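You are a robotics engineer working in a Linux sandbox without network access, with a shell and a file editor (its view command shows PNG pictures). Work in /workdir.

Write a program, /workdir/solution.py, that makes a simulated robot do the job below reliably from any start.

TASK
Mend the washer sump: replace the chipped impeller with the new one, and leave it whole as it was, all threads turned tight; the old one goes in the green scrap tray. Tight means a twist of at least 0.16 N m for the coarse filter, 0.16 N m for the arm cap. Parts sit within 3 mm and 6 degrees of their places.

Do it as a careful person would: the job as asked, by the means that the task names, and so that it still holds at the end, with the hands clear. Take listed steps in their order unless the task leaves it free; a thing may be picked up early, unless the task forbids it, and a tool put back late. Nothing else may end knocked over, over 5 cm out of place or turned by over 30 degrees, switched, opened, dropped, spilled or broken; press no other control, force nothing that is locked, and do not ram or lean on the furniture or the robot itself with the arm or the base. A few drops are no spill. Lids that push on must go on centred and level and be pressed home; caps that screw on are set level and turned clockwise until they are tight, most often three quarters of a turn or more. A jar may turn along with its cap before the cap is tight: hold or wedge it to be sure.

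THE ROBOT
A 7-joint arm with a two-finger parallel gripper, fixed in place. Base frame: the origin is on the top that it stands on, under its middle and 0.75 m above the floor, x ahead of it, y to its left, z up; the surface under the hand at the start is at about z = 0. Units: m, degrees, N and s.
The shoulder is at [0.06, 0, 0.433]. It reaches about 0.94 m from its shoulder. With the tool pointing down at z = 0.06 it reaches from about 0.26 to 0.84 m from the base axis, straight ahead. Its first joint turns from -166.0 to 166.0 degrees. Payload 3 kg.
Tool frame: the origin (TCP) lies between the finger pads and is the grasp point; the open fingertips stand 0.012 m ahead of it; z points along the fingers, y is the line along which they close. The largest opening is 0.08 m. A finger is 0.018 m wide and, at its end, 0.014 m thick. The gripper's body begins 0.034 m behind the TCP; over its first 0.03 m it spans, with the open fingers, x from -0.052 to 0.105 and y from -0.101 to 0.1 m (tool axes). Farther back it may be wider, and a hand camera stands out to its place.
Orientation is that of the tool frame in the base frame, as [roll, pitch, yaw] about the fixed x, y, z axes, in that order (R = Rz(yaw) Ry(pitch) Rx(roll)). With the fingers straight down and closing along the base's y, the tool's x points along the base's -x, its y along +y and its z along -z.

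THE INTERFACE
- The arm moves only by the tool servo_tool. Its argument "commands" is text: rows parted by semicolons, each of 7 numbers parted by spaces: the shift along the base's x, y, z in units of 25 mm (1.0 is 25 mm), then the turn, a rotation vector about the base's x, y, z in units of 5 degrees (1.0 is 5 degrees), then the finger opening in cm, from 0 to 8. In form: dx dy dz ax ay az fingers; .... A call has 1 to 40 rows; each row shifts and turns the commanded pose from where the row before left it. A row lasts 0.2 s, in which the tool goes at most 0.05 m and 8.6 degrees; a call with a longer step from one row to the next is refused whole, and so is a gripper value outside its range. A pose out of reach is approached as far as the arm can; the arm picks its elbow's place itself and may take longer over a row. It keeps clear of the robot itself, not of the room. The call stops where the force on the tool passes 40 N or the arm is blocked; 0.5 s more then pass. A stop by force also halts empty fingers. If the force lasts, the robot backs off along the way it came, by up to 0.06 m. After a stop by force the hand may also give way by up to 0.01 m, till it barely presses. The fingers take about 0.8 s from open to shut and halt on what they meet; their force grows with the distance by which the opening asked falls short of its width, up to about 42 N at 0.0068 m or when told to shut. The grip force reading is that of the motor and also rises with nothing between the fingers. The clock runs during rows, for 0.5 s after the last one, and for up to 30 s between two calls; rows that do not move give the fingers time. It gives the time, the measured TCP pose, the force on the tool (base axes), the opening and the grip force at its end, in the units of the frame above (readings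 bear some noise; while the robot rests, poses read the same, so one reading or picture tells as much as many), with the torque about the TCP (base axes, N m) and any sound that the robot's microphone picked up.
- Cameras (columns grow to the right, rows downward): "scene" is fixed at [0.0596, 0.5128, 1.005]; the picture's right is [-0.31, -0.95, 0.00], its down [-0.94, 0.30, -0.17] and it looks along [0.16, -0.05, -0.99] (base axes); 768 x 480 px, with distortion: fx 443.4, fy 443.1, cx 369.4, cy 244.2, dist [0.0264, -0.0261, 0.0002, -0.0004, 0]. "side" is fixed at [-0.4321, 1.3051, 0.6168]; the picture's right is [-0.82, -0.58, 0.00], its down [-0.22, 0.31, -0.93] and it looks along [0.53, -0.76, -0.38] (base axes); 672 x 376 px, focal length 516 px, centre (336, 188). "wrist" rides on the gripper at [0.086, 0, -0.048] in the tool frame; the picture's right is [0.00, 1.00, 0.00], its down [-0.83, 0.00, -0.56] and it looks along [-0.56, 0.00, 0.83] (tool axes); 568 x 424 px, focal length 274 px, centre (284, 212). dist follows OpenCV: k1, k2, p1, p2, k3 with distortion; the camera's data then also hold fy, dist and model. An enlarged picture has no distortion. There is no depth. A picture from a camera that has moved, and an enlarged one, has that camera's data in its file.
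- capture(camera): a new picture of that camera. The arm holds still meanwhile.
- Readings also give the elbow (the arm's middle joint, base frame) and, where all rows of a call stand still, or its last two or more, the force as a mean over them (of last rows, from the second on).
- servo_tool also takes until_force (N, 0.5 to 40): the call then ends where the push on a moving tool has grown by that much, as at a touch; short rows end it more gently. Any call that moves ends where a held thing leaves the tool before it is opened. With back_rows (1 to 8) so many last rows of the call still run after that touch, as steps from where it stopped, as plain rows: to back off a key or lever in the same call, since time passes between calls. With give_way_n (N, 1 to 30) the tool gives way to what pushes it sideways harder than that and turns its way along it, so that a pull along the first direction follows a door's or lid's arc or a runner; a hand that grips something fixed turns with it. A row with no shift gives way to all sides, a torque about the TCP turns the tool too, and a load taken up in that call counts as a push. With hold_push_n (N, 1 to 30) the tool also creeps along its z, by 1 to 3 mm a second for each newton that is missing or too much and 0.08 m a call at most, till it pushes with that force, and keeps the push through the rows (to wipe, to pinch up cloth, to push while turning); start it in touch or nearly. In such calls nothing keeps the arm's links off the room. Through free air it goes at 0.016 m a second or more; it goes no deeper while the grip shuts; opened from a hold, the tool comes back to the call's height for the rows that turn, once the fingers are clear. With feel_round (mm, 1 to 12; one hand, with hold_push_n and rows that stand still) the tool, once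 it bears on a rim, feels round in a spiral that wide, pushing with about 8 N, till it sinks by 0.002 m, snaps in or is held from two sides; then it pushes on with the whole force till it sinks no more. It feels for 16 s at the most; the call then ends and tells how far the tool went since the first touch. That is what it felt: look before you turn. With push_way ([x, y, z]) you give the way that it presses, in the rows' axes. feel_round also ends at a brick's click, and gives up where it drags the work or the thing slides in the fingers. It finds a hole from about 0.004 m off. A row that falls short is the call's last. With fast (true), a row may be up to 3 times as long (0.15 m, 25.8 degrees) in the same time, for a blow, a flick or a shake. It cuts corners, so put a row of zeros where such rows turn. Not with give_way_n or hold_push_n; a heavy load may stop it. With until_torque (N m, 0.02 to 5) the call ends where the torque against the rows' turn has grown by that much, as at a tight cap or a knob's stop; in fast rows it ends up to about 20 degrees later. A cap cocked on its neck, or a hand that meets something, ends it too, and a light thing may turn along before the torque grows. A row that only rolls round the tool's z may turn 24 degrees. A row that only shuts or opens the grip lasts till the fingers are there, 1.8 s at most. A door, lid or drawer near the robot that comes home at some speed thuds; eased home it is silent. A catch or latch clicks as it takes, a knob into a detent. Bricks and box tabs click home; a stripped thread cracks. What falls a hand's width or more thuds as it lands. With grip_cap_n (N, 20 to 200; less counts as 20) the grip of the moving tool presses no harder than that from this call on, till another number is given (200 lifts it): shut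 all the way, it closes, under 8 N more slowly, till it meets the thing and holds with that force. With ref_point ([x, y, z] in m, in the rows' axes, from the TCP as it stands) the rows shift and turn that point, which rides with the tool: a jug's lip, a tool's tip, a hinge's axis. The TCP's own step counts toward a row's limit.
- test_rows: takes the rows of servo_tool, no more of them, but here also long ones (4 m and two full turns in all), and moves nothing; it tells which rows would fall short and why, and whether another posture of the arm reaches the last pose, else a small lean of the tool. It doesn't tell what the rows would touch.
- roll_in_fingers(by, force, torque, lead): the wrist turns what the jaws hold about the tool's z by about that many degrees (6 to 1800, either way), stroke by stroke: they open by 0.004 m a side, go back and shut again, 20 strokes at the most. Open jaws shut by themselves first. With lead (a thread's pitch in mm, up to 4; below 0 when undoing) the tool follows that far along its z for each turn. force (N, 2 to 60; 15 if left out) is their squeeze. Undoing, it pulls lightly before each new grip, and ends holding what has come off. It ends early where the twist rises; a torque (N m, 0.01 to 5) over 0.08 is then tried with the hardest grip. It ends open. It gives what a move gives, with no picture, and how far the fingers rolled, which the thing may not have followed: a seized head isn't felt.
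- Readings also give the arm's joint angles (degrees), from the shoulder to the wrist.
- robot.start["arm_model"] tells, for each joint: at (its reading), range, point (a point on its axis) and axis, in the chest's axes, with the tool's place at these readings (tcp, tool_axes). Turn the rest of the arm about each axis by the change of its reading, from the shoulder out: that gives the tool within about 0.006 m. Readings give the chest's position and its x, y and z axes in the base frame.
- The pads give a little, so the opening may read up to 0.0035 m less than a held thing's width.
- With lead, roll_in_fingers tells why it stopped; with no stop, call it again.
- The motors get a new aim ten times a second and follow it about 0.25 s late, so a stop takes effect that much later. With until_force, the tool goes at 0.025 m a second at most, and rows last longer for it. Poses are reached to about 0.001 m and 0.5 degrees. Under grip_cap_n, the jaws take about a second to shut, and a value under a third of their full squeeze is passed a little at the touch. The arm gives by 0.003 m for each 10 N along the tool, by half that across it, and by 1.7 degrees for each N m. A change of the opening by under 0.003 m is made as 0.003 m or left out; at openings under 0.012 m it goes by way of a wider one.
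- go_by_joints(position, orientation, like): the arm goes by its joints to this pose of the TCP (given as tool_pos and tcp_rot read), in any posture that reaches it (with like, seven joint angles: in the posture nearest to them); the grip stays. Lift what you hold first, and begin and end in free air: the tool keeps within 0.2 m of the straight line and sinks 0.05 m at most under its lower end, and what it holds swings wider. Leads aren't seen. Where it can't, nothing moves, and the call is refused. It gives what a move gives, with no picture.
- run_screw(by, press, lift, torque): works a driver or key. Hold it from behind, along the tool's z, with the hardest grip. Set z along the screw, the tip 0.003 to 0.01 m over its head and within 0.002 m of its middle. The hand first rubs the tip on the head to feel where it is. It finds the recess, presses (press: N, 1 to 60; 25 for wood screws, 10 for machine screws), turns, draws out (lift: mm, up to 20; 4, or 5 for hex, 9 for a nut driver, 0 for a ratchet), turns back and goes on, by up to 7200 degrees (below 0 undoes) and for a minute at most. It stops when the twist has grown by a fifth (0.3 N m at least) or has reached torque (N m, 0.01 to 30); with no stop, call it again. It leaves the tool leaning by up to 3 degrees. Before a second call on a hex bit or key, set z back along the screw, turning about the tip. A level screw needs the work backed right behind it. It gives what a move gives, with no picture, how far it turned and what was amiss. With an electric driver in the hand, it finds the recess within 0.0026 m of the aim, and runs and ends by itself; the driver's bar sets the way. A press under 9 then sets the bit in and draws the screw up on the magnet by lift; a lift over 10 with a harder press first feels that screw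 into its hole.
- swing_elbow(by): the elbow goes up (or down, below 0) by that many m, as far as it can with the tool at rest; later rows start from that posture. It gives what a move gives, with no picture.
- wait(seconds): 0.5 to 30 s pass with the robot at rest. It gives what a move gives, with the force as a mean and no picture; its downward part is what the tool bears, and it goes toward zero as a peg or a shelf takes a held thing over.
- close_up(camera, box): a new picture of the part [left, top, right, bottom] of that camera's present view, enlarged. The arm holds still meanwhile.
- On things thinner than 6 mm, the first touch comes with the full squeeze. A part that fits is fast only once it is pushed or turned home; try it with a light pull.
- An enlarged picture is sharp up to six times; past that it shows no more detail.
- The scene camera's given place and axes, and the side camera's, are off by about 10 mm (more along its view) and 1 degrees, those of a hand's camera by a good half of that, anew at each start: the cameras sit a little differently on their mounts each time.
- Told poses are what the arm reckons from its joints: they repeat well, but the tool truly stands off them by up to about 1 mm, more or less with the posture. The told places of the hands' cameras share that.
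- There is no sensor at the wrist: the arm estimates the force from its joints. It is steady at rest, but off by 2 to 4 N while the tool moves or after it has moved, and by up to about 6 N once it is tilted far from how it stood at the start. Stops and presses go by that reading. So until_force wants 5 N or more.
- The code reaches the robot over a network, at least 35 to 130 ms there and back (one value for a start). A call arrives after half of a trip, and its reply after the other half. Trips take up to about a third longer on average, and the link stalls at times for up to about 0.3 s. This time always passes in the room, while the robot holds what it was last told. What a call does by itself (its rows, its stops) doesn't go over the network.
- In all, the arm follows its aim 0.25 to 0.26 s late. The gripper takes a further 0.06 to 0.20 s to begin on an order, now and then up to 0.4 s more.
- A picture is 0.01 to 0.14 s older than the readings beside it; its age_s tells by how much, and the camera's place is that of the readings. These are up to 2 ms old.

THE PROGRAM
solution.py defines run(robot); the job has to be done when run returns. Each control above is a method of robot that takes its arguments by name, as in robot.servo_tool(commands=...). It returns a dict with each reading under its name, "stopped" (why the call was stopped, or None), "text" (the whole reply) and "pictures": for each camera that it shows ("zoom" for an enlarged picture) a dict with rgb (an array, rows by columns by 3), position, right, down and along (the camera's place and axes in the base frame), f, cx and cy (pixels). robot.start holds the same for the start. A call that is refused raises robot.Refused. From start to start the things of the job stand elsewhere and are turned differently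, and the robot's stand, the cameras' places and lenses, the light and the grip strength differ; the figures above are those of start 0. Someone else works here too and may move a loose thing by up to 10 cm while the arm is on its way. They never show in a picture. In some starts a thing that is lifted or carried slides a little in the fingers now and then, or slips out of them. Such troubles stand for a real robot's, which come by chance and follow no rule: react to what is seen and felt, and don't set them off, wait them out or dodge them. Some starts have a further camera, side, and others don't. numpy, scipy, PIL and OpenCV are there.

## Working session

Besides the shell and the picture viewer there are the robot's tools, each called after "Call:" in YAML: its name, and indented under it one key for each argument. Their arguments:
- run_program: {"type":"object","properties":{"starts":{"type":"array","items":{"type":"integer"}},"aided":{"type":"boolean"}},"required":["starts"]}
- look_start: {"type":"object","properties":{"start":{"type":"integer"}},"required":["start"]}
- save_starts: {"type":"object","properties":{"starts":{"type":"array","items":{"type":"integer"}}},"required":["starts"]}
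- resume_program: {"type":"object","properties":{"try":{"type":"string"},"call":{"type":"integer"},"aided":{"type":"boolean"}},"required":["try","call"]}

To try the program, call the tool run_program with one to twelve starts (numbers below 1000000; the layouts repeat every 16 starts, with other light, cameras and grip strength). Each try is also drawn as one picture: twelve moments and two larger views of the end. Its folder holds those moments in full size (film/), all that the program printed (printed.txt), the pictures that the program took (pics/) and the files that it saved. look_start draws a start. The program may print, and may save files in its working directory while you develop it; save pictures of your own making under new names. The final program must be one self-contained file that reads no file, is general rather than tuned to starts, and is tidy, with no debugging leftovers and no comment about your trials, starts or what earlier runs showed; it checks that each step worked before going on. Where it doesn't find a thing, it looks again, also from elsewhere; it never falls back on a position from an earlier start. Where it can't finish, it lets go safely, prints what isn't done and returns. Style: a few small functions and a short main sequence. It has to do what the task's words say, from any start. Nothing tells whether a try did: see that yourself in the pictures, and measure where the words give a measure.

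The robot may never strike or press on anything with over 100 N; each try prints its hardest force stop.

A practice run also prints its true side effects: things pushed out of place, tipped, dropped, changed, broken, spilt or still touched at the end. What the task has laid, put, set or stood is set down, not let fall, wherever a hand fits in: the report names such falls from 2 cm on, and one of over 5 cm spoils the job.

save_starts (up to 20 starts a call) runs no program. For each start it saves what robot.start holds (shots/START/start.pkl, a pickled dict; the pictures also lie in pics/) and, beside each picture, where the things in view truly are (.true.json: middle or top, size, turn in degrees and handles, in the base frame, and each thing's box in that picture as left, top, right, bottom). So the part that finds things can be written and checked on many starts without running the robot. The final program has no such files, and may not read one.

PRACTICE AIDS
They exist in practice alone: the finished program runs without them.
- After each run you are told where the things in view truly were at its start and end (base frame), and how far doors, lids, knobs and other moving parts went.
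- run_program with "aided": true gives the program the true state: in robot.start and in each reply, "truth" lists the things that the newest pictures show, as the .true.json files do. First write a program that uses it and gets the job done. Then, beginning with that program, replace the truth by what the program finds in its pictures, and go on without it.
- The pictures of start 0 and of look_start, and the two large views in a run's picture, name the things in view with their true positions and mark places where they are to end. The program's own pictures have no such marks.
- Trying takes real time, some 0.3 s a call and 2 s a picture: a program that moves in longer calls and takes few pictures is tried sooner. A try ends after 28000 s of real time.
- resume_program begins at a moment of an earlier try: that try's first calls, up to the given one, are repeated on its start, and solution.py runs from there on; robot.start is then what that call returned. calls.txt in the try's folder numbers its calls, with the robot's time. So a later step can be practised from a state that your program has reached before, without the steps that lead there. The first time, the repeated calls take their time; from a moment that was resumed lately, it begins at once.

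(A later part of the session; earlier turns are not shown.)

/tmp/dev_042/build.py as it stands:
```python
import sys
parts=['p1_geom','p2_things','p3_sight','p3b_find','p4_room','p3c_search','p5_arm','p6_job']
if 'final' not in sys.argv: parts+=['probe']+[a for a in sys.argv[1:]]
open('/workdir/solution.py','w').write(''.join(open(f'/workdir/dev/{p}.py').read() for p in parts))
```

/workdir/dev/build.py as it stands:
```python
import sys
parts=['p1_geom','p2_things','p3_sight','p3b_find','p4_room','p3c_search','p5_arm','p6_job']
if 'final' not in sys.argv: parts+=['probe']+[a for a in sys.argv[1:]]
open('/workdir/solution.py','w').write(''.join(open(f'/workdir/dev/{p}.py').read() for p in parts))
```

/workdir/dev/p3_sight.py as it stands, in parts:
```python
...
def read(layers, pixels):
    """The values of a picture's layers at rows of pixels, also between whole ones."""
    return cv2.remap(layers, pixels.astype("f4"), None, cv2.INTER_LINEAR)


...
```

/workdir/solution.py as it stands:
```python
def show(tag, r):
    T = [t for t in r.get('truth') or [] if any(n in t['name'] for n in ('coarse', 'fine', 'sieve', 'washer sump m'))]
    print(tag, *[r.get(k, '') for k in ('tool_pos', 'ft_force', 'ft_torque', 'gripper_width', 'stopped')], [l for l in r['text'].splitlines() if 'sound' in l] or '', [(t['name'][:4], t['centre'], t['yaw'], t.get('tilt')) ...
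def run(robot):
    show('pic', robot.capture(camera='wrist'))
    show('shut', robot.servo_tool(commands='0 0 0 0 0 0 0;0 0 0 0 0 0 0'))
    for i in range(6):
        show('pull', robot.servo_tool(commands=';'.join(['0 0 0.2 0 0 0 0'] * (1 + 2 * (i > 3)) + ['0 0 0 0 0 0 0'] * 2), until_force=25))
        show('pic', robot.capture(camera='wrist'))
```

```bash
cd /workdir/dev && cat p3_sight.py p3b_find.py p4_room.py p3c_search.py
```

```text
# ---------------------------------------------------------------- pictures

TRIALS = np.vstack([np.zeros(6), np.random.default_rng(0).uniform(-1, 1, (700, 6))])


def blur(layers, size):
    return cv2.GaussianBlur(layers.astype("f4"), (0, 0), size)


def read(layers, pixels):
    """The values of a picture's layers at rows of pixels, also between whole ones."""
    return cv2.remap(layers, pixels.astype("f4"), None, cv2.INTER_LINEAR)


def peaks(layer, span):
    """Rows and columns of the local maxima, the highest first."""
    rows, columns = np.nonzero((layer == cv2.dilate(layer, np.ones((span, span))))[1:-1, 1:-1])
    order = np.argsort(-layer[rows + 1, columns + 1])
    return rows[order] + 1, columns[order] + 1


@dataclass
class Picture:
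    rgb: np.ndarray
    camera: np.ndarray      # its pose: x to the right, y down, z along the view
    lens: np.ndarray        # its camera matrix

    @classmethod
    def of(cls, data):
        axes = Rotation.from_matrix(np.c_[data["right"], data["down"], data["along"]]).as_matrix()
        lens = np.array([[data["f"], 0, data["cx"] - 0.5], [0, data["f"], data["cy"] - 0.5], [0, 0, 1]])
        return cls(np.asarray(data["rgb"]), pose(data["position"], axes), lens)

    def project(self, points):
        local = carried(inverse(self.camera), points)
        return self.lens[0, 0] * local[..., :2] / local[..., 2:].clip(0.01) + self.lens[:2, 2]

    def shows(self, pixels):
        return ((pixels > 2) & (pixels < np.array(self.rgb.shape[1::-1]) - 3)).all(-1)

    def likeness(self, colour, known):
        """How near each pixel is to a colour, from 0 to 1, or 0 where one of the known things is seen.
        Brightness counts far less than hue."""
        rgb = blur(self.rgb, 1.5)
        light = (rgb.sum(2, keepdims=True) + 15) / (sum(colour) + 15)
        hue = np.log(rgb + 15) - np.log(light * np.float32(colour) + 15)
        like = np.exp(-np.square(hue / 0.35).sum(2) - np.square(np.log(light[..., 0]) / 1.2))
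        for thing in known:
            outline = cv2.convexHull(self.project(thing.skin()).round().astype("i4"))
            cv2.polylines(cv2.fillConvexPoly(like, outline, 0), [outline], True, 0, 5)
        return like

    @cached_property
    def slopes(self):
        """Gradients of the light along x and y, each as a share of the brightness nearby."""
        light = blur((self.rgb / 255 + 0.06) ** 2.2, 0.9)
        level = blur(light.max(2), 6)[..., None]
        return [cv2.Sobel(light, -1, *way, scale=0.07) / level for way in ((1, 0), (0, 1))]

    @cached_property
    def grain(self):
        """The direction of the edges, as a vector at twice its angle, from blurred to sharp."""
        gx, gy = self.slopes
        vectors = np.dstack([(gx * gx - gy * gy).sum(2), (2 * gx * gy).sum(2)])
        vectors /= (gx * gx + gy * gy).sum(2, keepdims=True) + 0.035 ** 2
        return [blur(vectors, size) - 0.8 * blur(vectors, 3 + 2 * size) for size in (3, 1.5, 0.7)]


# ---------------------------------------------------------------- fitting outlines

@dataclass
class Fit:
    thing: Thing
    quality: float = 0.0            # how well the picture bears out its edges, from 0 to 1
    pixels: np.ndarray = None       # where those edges lie


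def in_sight(picture, points, things):
    """Which points are in the picture and not behind any of the things."""
    clear = picture.shows(picture.project(points))
    toward = picture.camera[:3, 3] - points + 1e-9
    for thing in things:
        skin = thing.skin()
        walls = (np.array([skin.min(0), skin.max(0)])[:, None] - points) / toward
        first, last = walls.min(0).max(1).clip(min=0.004), walls.max(0).min(1).clip(max=0.8)
        near = np.nonzero(clear & (first < last))[0]
        if len(near):
            shares = first[near, None] + (last - first)[near, None] * np.linspace(0, 1, 40) ** 1.5
            rays = points[near, None] + toward[near, None] * shares[..., None]
            clear[near] = (thing.distance(rays) > -0.15 * MM).all(1)
    return clear


def seen_edges(picture, thing, others):
    """The edge points of a thing that the picture should show, and their normals in it."""
    eye = (inverse(thing.frame) @ picture.camera)[:3, 3]
    points, ways = map(np.vstack, zip(*(solid.edges(eye) for solid in thing.solids)))
    points, ways = carried(thing.frame, points), ways @ thing.frame[:3, :3].T
    keep = np.abs(thing.distance(points)) < 0.3 * MM
    keep[keep] = in_sight(picture, points[keep], [thing] + others)
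    points, ways, pixels = points[keep], ways[keep], picture.project(points[keep])
    keep = np.sort(np.unique(pixels // 2 @ (1, 1000), return_index=True)[1])
    along = unit(picture.project(points + ways * MM) - pixels)
    return points[keep], along[keep, ::-1] * [1, -1]


def nearest_edges(picture, pixels, normals, reach):
    """How far beside these pixels the picture's own edges lie, and how clear they are."""
    steps = np.arange(-reach - 0.5, reach + 0.6, 0.5)
    gx, gy = (read(layer, pixels[:, None] + normals[:, None] * steps[:, None]) for layer in picture.slopes)
    nx, ny = normals.T[:, :, None, None]
    across = np.linalg.norm(gx * nx + gy * ny, axis=2) - 0.5 * np.linalg.norm(gx * ny - gy * nx, axis=2)
    left, mid, right = across[:, :-2], across[:, 1:-1], across[:, 2:]
    merit = (mid >= left) * (mid > right) * np.sqrt(mid.clip(0)) / (1 + (steps[1:-1] / reach) ** 2)
    at = np.arange(len(pixels)), merit.argmax(1)
    bend = np.maximum(2 * mid[at] - left[at] - right[at], 1e-6)
    offset = steps[1:-1][at[1]] + (0.25 * (right[at] - left[at]) / bend).clip(-0.5, 0.5)
    strength = mid[at] * (merit[at] > 0)
    return offset, strength / (strength + 0.03)


def moved(about, steps):
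    """Small motions, each a shift in mm and a turn in degrees, along and about a frame's axes."""
    return about @ nudge(steps * np.array([MM, MM, MM, 1, 1, 1])) @ inverse(about)


def support(grain, pixels, normals):
    """How well the picture's edges at rows of pixels run as the normals say; zero by chance.
    The direction that is borne out least counts as much as all of them together."""
    nx, ny = normals.T
    agreement = (read(grain, pixels) * np.c_[nx * nx - ny * ny, 2 * nx * ny]).sum(2)
    shares = (normals @ np.array([(1, 0.7, 0, -0.7), (0, 0.7, 1, 0.7)])) ** 6 + 0.01
    return (agreement.mean(1) + (agreement @ shares / shares.sum(0)).min(1)) / 2


def slide_onto(picture, thing, others, spread, about):
    """The best of many poses within the spread."""
    points, normals = seen_edges(picture, thing, others)
    if len(points) < 20:
        return Fit(thing)
    every = len(points) // 100 + 1
    best = np.zeros(6)
    for share, grain in zip((1, 0.4, 0.15), picture.grain):
        steps = best + share * TRIALS * spread
        scores = support(grain, picture.project(carried(moved(about, steps), points[::every])), normals[::every])
        best = steps[scores.argmax()]
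    change = moved(about, best)
    return Fit(thing.at(change @ thing.frame), scores.max(), picture.project(carried(change, points)))


def pull_onto(picture, thing, others, spread, about):
    """Least squares on the edges."""
    start, total = thing.frame, np.zeros(6)
    for reach in (4, 3, 2, 2, 2):
        points, normals = seen_edges(picture, thing, others)
        if len(points) < 20:
            return Fit(thing)
        pixels = picture.project(points)
        offset, clear = nearest_edges(picture, pixels, normals, reach)
        slope = ((picture.project(carried(moved(about, 0.1 * np.eye(6)), points)) - pixels) * normals).sum(2).T / 0.1
        step, prior = np.zeros(6), np.diag(1 / np.square(np.maximum(spread, 1e-3)))
        for _ in range(4):
            weight = clear ** 2 / (1 + ((offset - slope @ step) / (0.3 * reach)) ** 2)
            step = np.linalg.solve(slope.T * weight @ slope + prior, slope.T * weight @ offset - prior @ total)
        total += step
        thing = thing.at(moved(about, total) @ start)
    return Fit(thing, support(picture.grain[-1], pixels[None], normals)[0], pixels)


def fit(picture, thing, others, spread, about=None):
    """The thing's pose near its supposed one; the spread is in mm along and degrees about the given axes."""
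    about = shift(*thing.middle()[:3, 3]) if about is None else about
    starts = thing, slide_onto(picture, thing, others, np.array(spread), about).thing
    return max((pull_onto(picture, start, others, np.array(spread), about) for start in starts),
               key=lambda found: found.quality)


# ---------------------------------------------------------------- the sieve's dots

DOTS = np.stack(np.meshgrid(np.arange(45) * 5 - 112, np.arange(30) * 5 - 72.5, [4], indexing="ij"), -1)[:, :, 0]
DOTTED = ((np.linalg.norm(DOTS[..., :2] - SOCKET, axis=2) > 28.9)
          & (np.linalg.norm(DOTS[..., :2] - POST, axis=2) > 18.7)
          & (np.abs(DOTS[..., :2] - (0, 25)) > (28, 6)).any(2))
MARGIN = box(0, 4, (116, 76.5)).outline[0][None, :, :2]      # a line on the bare metal round the dots


@dataclass
class SieveView:
    picture: Picture
    pixels: np.ndarray
    places: np.ndarray      # of those dots on the sieve

    @cached_property
    def frame(self):
        _, turned, place = cv2.solvePnP(self.places, self.pixels, self.picture.lens, None)
        return self.picture.camera @ pose(place.ravel(), cv2.Rodrigues(turned)[0])

    def overhang(self):
        """How much the brightness changes across the supposed margin."""
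        mapping = cv2.findHomography(self.places[:, :2], self.pixels)[0]
        lines = np.vstack([cv2.perspectiveTransform(MARGIN * share, mapping) for share in (0.83, 0.87, 0.915, 1)])
        change = np.ptp(np.log(read(self.picture.rgb, lines) + 20.0), axis=0).max(1)
        return np.mean(change.clip(0, 1) * self.picture.shows(lines[-1]))


def dark_dots(rgb, size):
    """The middles of small dark spots, and how dark they are."""
    grey = np.sqrt(rgb.mean(2) + 20)
    dark = blur(grey, 2.5 * size) - blur(grey, size)
    y, x = peaks(dark, 3)
    near = np.array([[dark[y + j, x + i] for i in (-1, 0, 1)] for j in (-1, 0, 1)])
    gx, gy = (near[1, 2] - near[1, 0]) / 2, (near[2, 1] - near[0, 1]) / 2
    xx, yy = near[1, 2] + near[1, 0] - 2 * near[1, 1], near[2, 1] + near[0, 1] - 2 * near[1, 1]
    xy = (near[2, 2] + near[0, 0] - near[2, 0] - near[0, 2]) / 4
    roundness = xx * yy - xy * xy
    keep = (near[1, 1] > 0.06) & (roundness > 0.1 * (xx + yy) ** 2)
    offsets = np.c_[yy * gx - xy * gy, xx * gy - xy * gx][keep] / roundness[keep, None]
    return np.c_[x, y][keep] - offsets, near[1, 1, keep]


def grow_lattice(picture, dots, darkness, seed, first, second):
    """The dots on the lattice with these steps at the seed, and their cells; none unless it is square."""
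    mapping = inverse(np.vstack([np.c_[first, second, seed], [0, 0, 1]]))
    for reach in (1, 2, 4, 8, 14, 25, 44, 44):
        cells = cv2.perspectiveTransform(dots[None], mapping)[0]
        keep = (np.abs(cells - cells.round()) < 0.15).all(1) & (np.abs(cells) < reach + 0.5).all(1)
        if keep.sum() < 8:
            return [], []
        mapping = cv2.findHomography(dots[keep], cells[keep].round(), cv2.RANSAC, 0.12)[0]
        if mapping is None:
            return [], []
    keep &= darkness > 0.18 * np.median(darkness[keep])
    cells = cells[keep].round().astype(int) + 45
    company = cKDTree(cells).query_ball_point(cells, 1.5, return_length=True) > 4
    square = np.linalg.cond(inverse(mapping @ picture.lens)[:, :2]) < 1.15
    return (dots[keep][company], cells[company]) if square else ([], [])


def lattices(picture, size):
    """Lattices grown from the dots whose neighbours lie most evenly round them."""
    dots, darkness = dark_dots(picture.rgb, size)
    if len(dots) < 100:
        return
    steps = dots[cKDTree(dots).query(dots, 9)[1][:, 1:]] - dots[:, None]
    uneven = np.linalg.norm(steps[:, :, None] + steps[:, None], axis=3).min(2).mean(1)
    for i in np.argsort(uneven / np.linalg.norm(steps[:, 0], axis=1))[:12]:
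        sines = unit(steps[i]) @ (unit(steps[i, 0])[::-1] * [1, -1])
        for second in steps[i, sines > 0.6][:2]:
            yield grow_lattice(picture, dots, darkness, dots[i], steps[i, 0], second)


def sieve_view(picture):
    """The dots of the sieve in a picture and their places on it, or None."""
    pixels, cells = max(chain(lattices(picture, 1.0), lattices(picture, 1.7)), key=lambda found: len(found[0]),
                        default=([], []))
    if len(pixels) < 150:
        return None
    choices = []
    for _ in range(4):
        cells, found = np.c_[90 - cells[:, 1], cells[:, 0]], np.zeros((91, 91))
        found[tuple(cells.T)] = 1
        counts = correlate2d(found, DOTTED, "valid")
        choices += [(counts[tuple(corner)], cells - corner) for corner in np.argwhere(counts > counts.max() - 12)]
    views = []
    for count, cells in sorted(choices, key=lambda choice: -choice[0])[:40]:
        keep = ((cells >= 0) & (cells < DOTTED.shape)).all(1)
        views.append((count, SieveView(picture, pixels[keep], DOTS[tuple(cells[keep].T)] * MM)))
    return max(views, key=lambda choice: choice[0] - 150 * choice[1].overhang())[1]


def calibrate(views):
    """The camera's true pose in its told frame, the sieve's pose, and the worst view's misfit in pixels."""
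    def misfits(x):
        return [replace(view.picture, camera=view.picture.camera @ nudge(x[:6]))
                .project(carried(views[0].frame @ nudge(x[6:]), view.places)) - view.pixels for view in views]

    x = least_squares(lambda x: np.vstack(misfits(x)).ravel(), np.zeros(12), x_scale="jac").x
    return nudge(x[:6]), views[0].frame @ nudge(x[6:]), max(np.median(np.hypot(*gap.T)) for gap in misfits(x))


# ---------------------------------------------------------------- room to move

CELL = 2 * MM
SPAN = np.arange(-450, 450) * CELL


def cells(points):
    return np.rint((points[..., :2] - SPAN[0]) / CELL).astype("i4").clip(0, len(SPAN) - 1)


class Relief:
    """The height of the things over each cell of the table."""

    def __init__(self, things, table):
        heights = np.full((len(SPAN), len(SPAN)), table, "f4")
        for thing in things:
            layer = np.full_like(heights, table)
            shapes = [(carried(thing.frame, solid.skin), solid.hollow) for solid in thing.solids]
            if isinstance(thing, Part):
                shapes = sorted((shape for shape in shapes if not shape[1]), key=lambda shape: shape[0][:, 2].max())
            for points, hollow in shapes:
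                cv2.fillConvexPoly(layer, cv2.convexHull(cells(points)), (min if hollow else max)(points[:, 2]))
            heights = np.maximum(heights, layer)
        self.maps = {0: heights}

    def under(self, points, margin=0):
        """The greatest height within so many mm of each point."""
        if margin not in self.maps:
            disc = cv2.getStructuringElement(cv2.MORPH_ELLIPSE, (margin + 1, margin + 1))
            self.maps[margin] = cv2.dilate(self.maps[0], disc)
        x, y = np.moveaxis(cells(points), -1, 0)
        return self.maps[margin][y, x]

    def lack(self, points, margin=0):
        """How far a set of points would have to rise to lie above all of that."""
        return (self.under(points, margin) - points[..., 2]).max(-1)


def holds(part):
    """Ways to hold a part, each a cost, the tool's pose in its frame and the width between the fingers.
    Those from its top come first; a round part may also be taken from the side."""
    is_round = part.symmetry in (0, 6)
    spins = [turn("z", spin) for spin in range(0, 360, 15 if is_round else 360 // part.symmetry)]
    grips = [(abs(lean), part.grip() @ turn("y", lean), part.width) for lean in (0, -10, 10, -20, 20)]
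    for solid in part.solids:
        if is_round and not solid.hollow and solid.radius > 5:
            inset = min(6, (solid.high - solid.low) / 2)
            heights = {solid.low + inset, solid.high - inset}
            grips += [(30 + abs(lean) + 2 * back, shift(z=z * MM) @ downward(0, lean) @ shift(z=-back * MM),
                       2 * solid.radius) for z, lean, back in product(heights, range(-180, 180, 10), (0, 4, 8))]
    return [(cost, spin @ grip, width) for cost, grip, width in grips for spin in spins]


# ---------------------------------------------------------------- searching

GOOD_FIT, CLEAR_FIT = 0.19, 0.27


def colour_spots(picture, like, thing, others, relief):
    """The places above the relief at which the picture best shows a small shape of a thing's colour."""
    size = max(solid.radius + min(solid.half) for solid in thing.solids) * MM / (2 * CELL)
    places = np.stack(np.meshgrid(SPAN[::2], SPAN[::2], [0.0]), -1)[:, :, 0]
    places[..., 2] = relief.under(places) + thing.at(np.eye(4)).middle()[2, 3]
    pixels = picture.project(places)
    shown = cv2.erode(picture.shows(pixels).astype("u1"), np.ones((5, 5)))
    like = read(like, pixels)
    tones = blur(read(np.log(blur(picture.rgb, 1.5) + 15), pixels), 0.7)
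    gx, gy = (np.tanh(cv2.Sobel(tones, -1, *way)) * (shown * like)[..., None] for way in ((1, 0), (0, 1)))
    xx, xy, yy = (blur(products.sum(2), 0.7 * size) for products in (gx * gx, gx * gy, gy * gy))
    edges = np.sqrt((xx + yy - np.hypot(xx - yy, 2 * xy)).clip(0))
    patch = blur(like * shown, 0.6 * size) - 0.7 * blur(like * shown, 2 * size)
    spots = places[peaks(edges * (patch.clip(0) + 0.05), 9)][:40]
    return spots[in_sight(picture, spots, others)][:6]


def attitudes(thing):
    """Ways in which a thing may lie, each with the spread of poses that it stands for."""
    if thing.symmetry == 2:
        return [(turn("z", yaw) @ turn("y", slope), (50, 25, 5 + abs(slope), 3, 3 + abs(slope) / 2, 8))
                for yaw in range(0, 180, 15) for slope in (0, -20, 20)]
    spins, spin = ((0, 30), 15) if thing.symmetry else ((0,), 0)
    rings = zip(range(0, 181, 30), (1, 6, 10, 12, 10, 6, 1))
    return [(turn("z", yaw), (30, 30, 2, 0, 0, spin)) for yaw in spins] + [
        (turn("z", 360 * i / count) @ turn("y", slope) @ turn("z", yaw), (16, 16, 16, 15, 15, spin))
        for slope, count in rings for i in range(count) for yaw in spins]


def laid_at(picture, thing, attitude, spot, relief):
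    """The thing so turned, on the ground and on the line of sight through the spot."""
    thing = thing.at(attitude)
    middle, ray = thing.middle()[:3, 3], spot - picture.camera[:3, 3]
    height = relief.under(spot) + middle[2] - thing.skin()[:, 2].min()
    return thing.at(shift(*spot + ray * (height - spot[2]) / ray[2] - middle) @ attitude)


def search(picture, thing, others, relief, likely, decoys):
    """The pose at which a thing fits best, anywhere in the picture but on the decoys, in any attitude; or None."""
    like = picture.likeness(thing.colour, decoys)

    def merit(found, floor=0.08):
        """Many edges that are borne out, the right colour within them, and a rest on something."""
        if found.quality <= floor:
            return 0
        colour = read(like, (0.85 * found.pixels + 0.15 * found.pixels.mean(0))[None]).mean()
        gap = max(-relief.lack(found.thing.skin(), 6), 0)
        return ((found.quality - floor) * len(found.pixels) * min(colour, 0.5) / (1 + (gap / 0.015) ** 2)
                * (1 - tilt(found.thing.frame) / 2000))

    def slid(guess, spread):
        return slide_onto(picture, guess, others, np.array(spread), guess.middle())

    def refined(guess):
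        return fit(picture, guess, others, (8, 6, 6, 7, 7, 8 * (thing.symmetry > 0)), guess.middle())

    spots = colour_spots(picture, like, thing, others, relief)
    rough = sorted((slid(laid_at(picture, thing, attitude, spot, relief), spread)
                    for spot in spots for attitude, spread in attitudes(thing)), key=lambda found: -merit(found, 0.03))
    guesses = [thing.at(frame) for frame in likely] + [found.thing for found in rough[:12]]
    best = max(map(refined, guesses), key=merit, default=Fit(thing))
    if not merit(best):
        return None
    for _ in range(2):
        middle, flip = best.thing.middle(), turn("x", 180)
        guesses = [thing.at(middle @ change @ inverse(middle) @ best.thing.frame)
                   for change in (np.eye(4), flip, flip @ turn("z", 30), inverse(middle) @ level(middle))]
        guesses += [slid(guess, (16, 16, 20, 20, 20, 0)).thing for guess in guesses]
        best = max(best, *map(refined, guesses), key=merit)
    return best.thing.frame if best.quality > GOOD_FIT else None
```

```bash
cd /workdir/dev && python3 build.py drop2 fake && python3 -c "import ast;ast.parse(open('/workdir/solution.py').read())" && python3 -m pyflakes /workdir/solution.py 2>/dev/null | head; ls /workdir/runs | tail -5; df -h /workdir | tail -1
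```

```text
044_start336
045_start320
046_start320
047_start320
048_start320
/dev/vda        252G  5.8G   76G   8% /
```

Call:
run_program:
  starts: [320,325,337,338,339,341]
  aided: true

```text
start 320: the program ran to its end; ended at 1804 s after 758 calls; force stops 0; side effects: none; picture: runs/049_start320/film.png
truly, at the start (base frame, m): new impeller middle [0.118, 0.57, 0.02], turned -70.0 degrees; flat sieve middle [0.32, 0.347, 0.08], turned -90.0 degrees; fine filter middle [0.284, 0.343, 0.053], turned -90.0 degrees; bearing ring middle [0.32, 0.271, 0.085], turned -90.0 degrees; spray arm middle [0.32, 0.271, 0.107], turned -90.0 degrees; coarse filter middle [0.284, 0.343, 0.06], turned -90.0 degrees; arm cap middle [0.32, 0.271, 0.125], turned -90.0 degrees; scrap tray top [0.285, 0.605, 0.016], turned 160.0 degrees
truly, at the end (base frame, m): new impeller middle [0.32, 0.417, 0.033], turned -90.0 degrees; flat sieve middle [0.318, 0.346, 0.08], turned -90.0 degrees; fine filter middle [0.283, 0.342, 0.053], turned -90.0 degrees; bearing ring middle [0.055, 0.619, 0.013], turned -93.0 degrees; spray arm middle [-0.051, 0.547, 0.009], turned -89.0 degrees; coarse filter middle [0.063, 0.52, 0.024], turned -90.0 degrees; arm cap middle [0.049, 0.688, 0.009], turned 23.0 degrees; chipped impeller middle [0.286, 0.605, 0.029], turned -90.0 degrees; scrap tray top [0.285, 0.605, 0.016], turned 160.0 degrees; green scrap tray middle [0.285, 0.605, 0.023], turned 160.0 degrees; washer sump middle [0.319, 0.345, 0.07], turned -90.0 degrees; red tea towel middle [0.221, 0.874, 0.032], its own corners [[0.174, 1.004, 0.001], [0.203, 0.845, 0.001], [0.269, 0.821, 0.007], [0.238, 0.94, 0.065]], 14% lying open; dishwasher sump board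 middle [0.39, 0.347, 0.006], turned -90.0 degrees
210 Trying again: the arm cap slipped out of the fingers
551 Trying again: the pump cover slipped out of the fingers
735 Trying again: the pump cover slipped out of the fingers
839 Trying again: the fine filter slipped out of the fingers
910 Trying again: the coarse filter slipped out of the fingers
1172 Trying again: the coarse filter was not found
1320 Trying again: the coarse filter slipped out of the fingers
1367 Trying again: the robot refused: it found no way there; nothing moved
1444 Trying again: the robot refused: it found no way there; nothing moved
1545 Trying again: the robot refused: it found no way there; nothing moved
1621 Trying again: the robot refused: it found no way there; nothing moved
1700 Trying again: the robot refused: it found no way there; nothing moved
1776 Trying again: the robot refused: it found no way there; nothing moved
1804 Not done: fit the coarse filter; fit the bearing ring; fit the spray arm; fit the arm cap; see that the chipped impeller is still in the tray

start 325: the program ran to its end; ended at 991 s after 463 calls; force stops 0; side effects: none; picture: runs/049_start325/film.png
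truly, at the start (base frame, m): new impeller middle [0.19, 0.564, 0.025], turned -112.0 degrees; flat sieve middle [0.32, 0.347, 0.08], turned -90.0 degrees; fine filter middle [0.284, 0.343, 0.053], turned -90.0 degrees; bearing ring middle [0.32, 0.271, 0.085], turned -90.0 degrees; spray arm middle [0.32, 0.271, 0.107], turned -90.0 degrees; coarse filter middle [0.284, 0.343, 0.06], turned -90.0 degrees; arm cap middle [0.32, 0.271, 0.125], turned -90.0 degrees; scrap tray top [0.302, 0.608, 0.016], turned 57.0 degrees; leaflet middle [0.547, 0.347, 0.145], turned -90.0 degrees; washer sump middle [0.32, 0.347, 0.07], turned -90.0 degrees; dishwasher sump board middle [0.39, 0.347, 0.006], turned -90.0 degrees
truly, at the end (base frame, m): new impeller middle [0.32, 0.419, 0.033], turned -89.0 degrees; flat sieve middle [0.32, 0.346, 0.08], turned -90.0 degrees; fine filter middle [0.285, 0.342, 0.053], turned -90.0 degrees; bearing ring middle [0.321, 0.27, 0.085], turned -120.0 degrees; spray arm middle [0.321, 0.27, 0.107], turned -90.0 degrees; coarse filter middle [0.284, 0.342, 0.06], turned -4.0 degrees; arm cap middle [0.321, 0.27, 0.125], turned -133.0 degrees; chipped impeller middle [0.302, 0.608, 0.029], turned -90.0 degrees; scrap tray top [0.302, 0.608, 0.016], turned 57.0 degrees; green scrap tray middle [0.302, 0.608, 0.023], turned 57.0 degrees; washer sump middle [0.32, 0.346, 0.07], turned -90.0 degrees; red tea towel middle [0.221, 0.874, 0.032], its own corners [[0.174, 1.004, 0.001], [0.203, 0.845, 0.001], [0.269, 0.821, 0.007], [0.238, 0.94, 0.065]], 14% lying open; dishwasher sump board middle [0.39, 0.347, 0.006], turned -90.0 degrees; leaflet middle [0.547, 0.347, 0.145], turned -90.0 degrees
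324 Trying again: the coarse filter slipped out of the fingers
414 Trying again: the flat sieve slipped out of the fingers
991 The sump is mended.

start 337: the program ran to its end; ended at 1354 s after 640 calls; force stops 0; side effects: none; picture: runs/049_start337/film.png
truly, at the start (base frame, m): new impeller middle [0.226, 0.419, 0.025], turned 60.0 degrees; flat sieve middle [0.32, 0.247, 0.08], turned -90.0 degrees; fine filter middle [0.284, 0.243, 0.053], turned -90.0 degrees; bearing ring middle [0.32, 0.171, 0.085], turned -90.0 degrees; spray arm middle [0.32, 0.171, 0.107], turned -90.0 degrees; coarse filter middle [0.284, 0.243, 0.06], turned -90.0 degrees; arm cap middle [0.32, 0.171, 0.125], turned -90.0 degrees; scrap tray top [0.345, 0.497, 0.016], turned -90.0 degrees; leaflet middle [0.547, 0.247, 0.145], turned -90.0 degrees; washer sump middle [0.32, 0.247, 0.07], turned -90.0 degrees; dishwasher sump board middle [0.39, 0.247, 0.006], turned -90.0 degrees
truly, at the end (base frame, m): new impeller middle [0.318, 0.317, 0.033], turned -30.0 degrees; flat sieve middle [0.319, 0.245, 0.08], turned -90.0 degrees; fine filter middle [0.283, 0.241, 0.053], turned -90.0 degrees; bearing ring middle [0.319, 0.168, 0.085], turned -121.0 degrees; spray arm middle [0.319, 0.168, 0.107], turned -90.0 degrees; coarse filter middle [0.283, 0.241, 0.06], turned -152.0 degrees; arm cap middle [0.318, 0.169, 0.125], turned -100.0 degrees; chipped impeller middle [0.347, 0.498, 0.029], turned -90.0 degrees; scrap tray top [0.345, 0.497, 0.016], turned -90.0 degrees; green scrap tray middle [0.345, 0.497, 0.023], turned -90.0 degrees; washer sump middle [0.319, 0.245, 0.07], turned -90.0 degrees; dishwasher sump board middle [0.39, 0.247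, 0.006], turned -90.0 degrees; leaflet middle [0.547, 0.247, 0.145], turned -90.0 degrees; red tea towel middle [0.221, 0.774, 0.032], its own corners [[0.174, 0.904, 0.001], [0.203, 0.745, 0.001], [0.269, 0.721, 0.007], [0.238, 0.84, 0.065]], 14% lying open
192 Trying again: the arm cap slipped out of the fingers
509 Trying again: the pump cover slipped out of the fingers
571 Trying again: the chipped impeller slipped out of the fingers
618 Trying again: there is no room to take the chipped impeller
644 Trying again: there is no room to take the chipped impeller
759 Trying again: the new impeller slipped out of the fingers
834 Trying again: the pump cover slipped out of the fingers
911 Trying again: the flat sieve slipped out of the fingers
1114 Trying again: the bearing ring slipped out of the fingers
1354 The sump is mended.

start 338: the program ran to its end; ended at 1286 s after 599 calls; force stops 0; side effects: none; picture: runs/049_start338/film.png
truly, at the start (base frame, m): new impeller middle [0.535, 0.306, 0.025], turned 15.0 degrees; flat sieve middle [0.472, 0.019, 0.08], turned -135.0 degrees; fine filter middle [0.443, 0.042, 0.053], turned -135.0 degrees; bearing ring middle [0.418, -0.035, 0.085], turned -135.0 degrees; spray arm middle [0.418, -0.035, 0.107], turned -135.0 degrees; coarse filter middle [0.443, 0.042, 0.06], turned -135.0 degrees; arm cap middle [0.418, -0.035, 0.125], turned -135.0 degrees; scrap tray top [0.652, 0.196, 0.016], turned 16.0 degrees; leaflet middle [0.632, -0.141, 0.145], turned -135.0 degrees; washer sump middle [0.472, 0.019, 0.07], turned -135.0 degrees; dishwasher sump board middle [0.521, -0.031, 0.006], turned -135.0 degrees
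truly, at the end (base frame, m): new impeller middle [0.521, 0.069, 0.033], turned -15.0 degrees; flat sieve middle [0.47, 0.018, 0.08], turned -135.0 degrees; fine filter middle [0.442, 0.041, 0.053], turned -135.0 degrees; bearing ring middle [0.417, -0.036, 0.085], turned -136.0 degrees; spray arm middle [0.416, -0.036, 0.107], turned -135.0 degrees; coarse filter middle [0.442, 0.041, 0.06], turned 141.0 degrees; arm cap middle [0.416, -0.036, 0.125], turned -149.0 degrees; chipped impeller middle [0.653, 0.196, 0.029], turned -135.0 degrees; scrap tray top [0.652, 0.196, 0.016], turned 16.0 degrees; green scrap tray middle [0.652, 0.196, 0.023], turned 16.0 degrees; washer sump middle [0.47, 0.018, 0.07], turned -135.0 degrees; dishwasher sump board middle [0.521, -0.031, 0.006], turned -135.0 degrees; red tea towel middle [0.774, 0.461, 0.032], its own corners [[0.833, 0.586, 0.001], [0.742, 0.453, 0.001], [0.771, 0.39, 0.007], [0.833, 0.496, 0.065]], 14% lying open; leaflet middle [0.632, -0.141, 0.145], turned -135.0 degrees
225 Trying again: the spray arm slipped out of the fingers
270 Trying again: the spray arm slipped out of the fingers
564 Trying again: the chipped impeller slipped out of the fingers
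612 Trying again: there is no room to take the chipped impeller
756 Trying again: the pump cover slipped out of the fingers
826 Trying again: the flat sieve slipped out of the fingers
1110 Trying again: the arm cap slipped out of the fingers
1286 The sump is mended.

start 339: the program ran to its end; ended at 1116 s after 494 calls; force stops 0; side effects: none; picture: runs/049_start339/film.png
truly, at the start (base frame, m): new impeller middle [0.514, 0.228, 0.025], turned 162.0 degrees; flat sieve middle [0.472, 0.019, 0.08], turned -135.0 degrees; fine filter middle [0.443, 0.042, 0.053], turned -135.0 degrees; bearing ring middle [0.418, -0.035, 0.085], turned -135.0 degrees; spray arm middle [0.418, -0.035, 0.107], turned -135.0 degrees; coarse filter middle [0.443, 0.042, 0.06], turned -135.0 degrees; arm cap middle [0.418, -0.035, 0.125], turned -135.0 degrees; scrap tray top [0.666, 0.178, 0.016], turned -135.0 degrees; leaflet middle [0.632, -0.141, 0.145], turned -135.0 degrees; washer sump middle [0.472, 0.019, 0.07], turned -135.0 degrees; dishwasher sump board middle [0.521, -0.031, 0.006], turned -135.0 degrees; green scrap tray middle [0.666, 0.178, 0.023], turned -135.0 degrees
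truly, at the end (base frame, m): new impeller middle [0.52, 0.068, 0.033], turned 165.0 degrees; flat sieve middle [0.471, 0.017, 0.08], turned -134.0 degrees; fine filter middle [0.442, 0.039, 0.053], turned -135.0 degrees; bearing ring middle [0.417, -0.037, 0.085], turned -141.0 degrees; spray arm middle [0.417, -0.037, 0.107], turned -134.0 degrees; coarse filter middle [0.442, 0.04, 0.06], turned 159.0 degrees; arm cap middle [0.417, -0.037, 0.125], turned -152.0 degrees; chipped impeller middle [0.666, 0.178, 0.029], turned -135.0 degrees; scrap tray top [0.666, 0.178, 0.016], turned -135.0 degrees; green scrap tray middle [0.666, 0.178, 0.023], turned -135.0 degrees; washer sump middle [0.47, 0.018, 0.07], turned -135.0 degrees; dishwasher sump board middle [0.521, -0.031, 0.006], turned -135.0 degrees; leaflet middle [0.632, -0.141, 0.145], turned -135.0 degrees; red tea towel middle [0.774, 0.461, 0.032], its own corners [[0.833, 0.586, 0.001], [0.742, 0.453, 0.001], [0.771, 0.39, 0.007], [0.833, 0.496, 0.065]], 14% lying open
498 Trying again: the chipped impeller slipped out of the fingers
630 Trying again: the pump cover slipped out of the fingers
852 Trying again: the bearing ring slipped out of the fingers
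1116 The sump is mended.

start 341: the program ran to its end; ended at 1128 s after 509 calls; force stops 0; side effects: none; picture: runs/049_start341/film.png
truly, at the start (base frame, m): new impeller middle [0.19, 0.564, 0.025], turned -112.0 degrees; flat sieve middle [0.32, 0.347, 0.08], turned -90.0 degrees; fine filter middle [0.284, 0.343, 0.053], turned -90.0 degrees; bearing ring middle [0.32, 0.271, 0.085], turned -90.0 degrees; spray arm middle [0.32, 0.271, 0.107], turned -90.0 degrees; coarse filter middle [0.284, 0.343, 0.06], turned -90.0 degrees; arm cap middle [0.32, 0.271, 0.125], turned -90.0 degrees; scrap tray top [0.302, 0.608, 0.016], turned 57.0 degrees; washer sump middle [0.32, 0.347, 0.07], turned -90.0 degrees; dishwasher sump board middle [0.39, 0.347, 0.006], turned -90.0 degrees; green scrap tray middle [0.302, 0.608, 0.023], turned 57.0 degrees
truly, at the end (base frame, m): new impeller middle [0.318, 0.418, 0.033], turned -90.0 degrees; flat sieve middle [0.318, 0.346, 0.08], turned -90.0 degrees; fine filter middle [0.282, 0.342, 0.053], turned -90.0 degrees; bearing ring middle [0.318, 0.27, 0.085], turned -120.0 degrees; spray arm middle [0.318, 0.269, 0.107], turned -90.0 degrees; coarse filter middle [0.282, 0.342, 0.06], turned -3.0 degrees; arm cap middle [0.318, 0.27, 0.125], turned -135.0 degrees; chipped impeller middle [0.302, 0.607, 0.029], turned -90.0 degrees; scrap tray top [0.302, 0.608, 0.016], turned 57.0 degrees; green scrap tray middle [0.302, 0.608, 0.023], turned 57.0 degrees; washer sump middle [0.318, 0.346, 0.07], turned -90.0 degrees; red tea towel middle [0.221, 0.874, 0.032], its own corners [[0.174, 1.004, 0.001], [0.203, 0.845, 0.001], [0.269, 0.821, 0.007], [0.238, 0.94, 0.065]], 14% lying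 open; dishwasher sump board middle [0.39, 0.347, 0.006], turned -90.0 degrees; leaflet middle [0.547, 0.347, 0.145], turned -90.0 degrees
352 Trying again: the coarse filter slipped out of the fingers
445 Trying again: the flat sieve slipped out of the fingers
542 Trying again: the chipped impeller slipped out of the fingers
730 Trying again: the flat sieve slipped out of the fingers
1128 The sump is mended.
```

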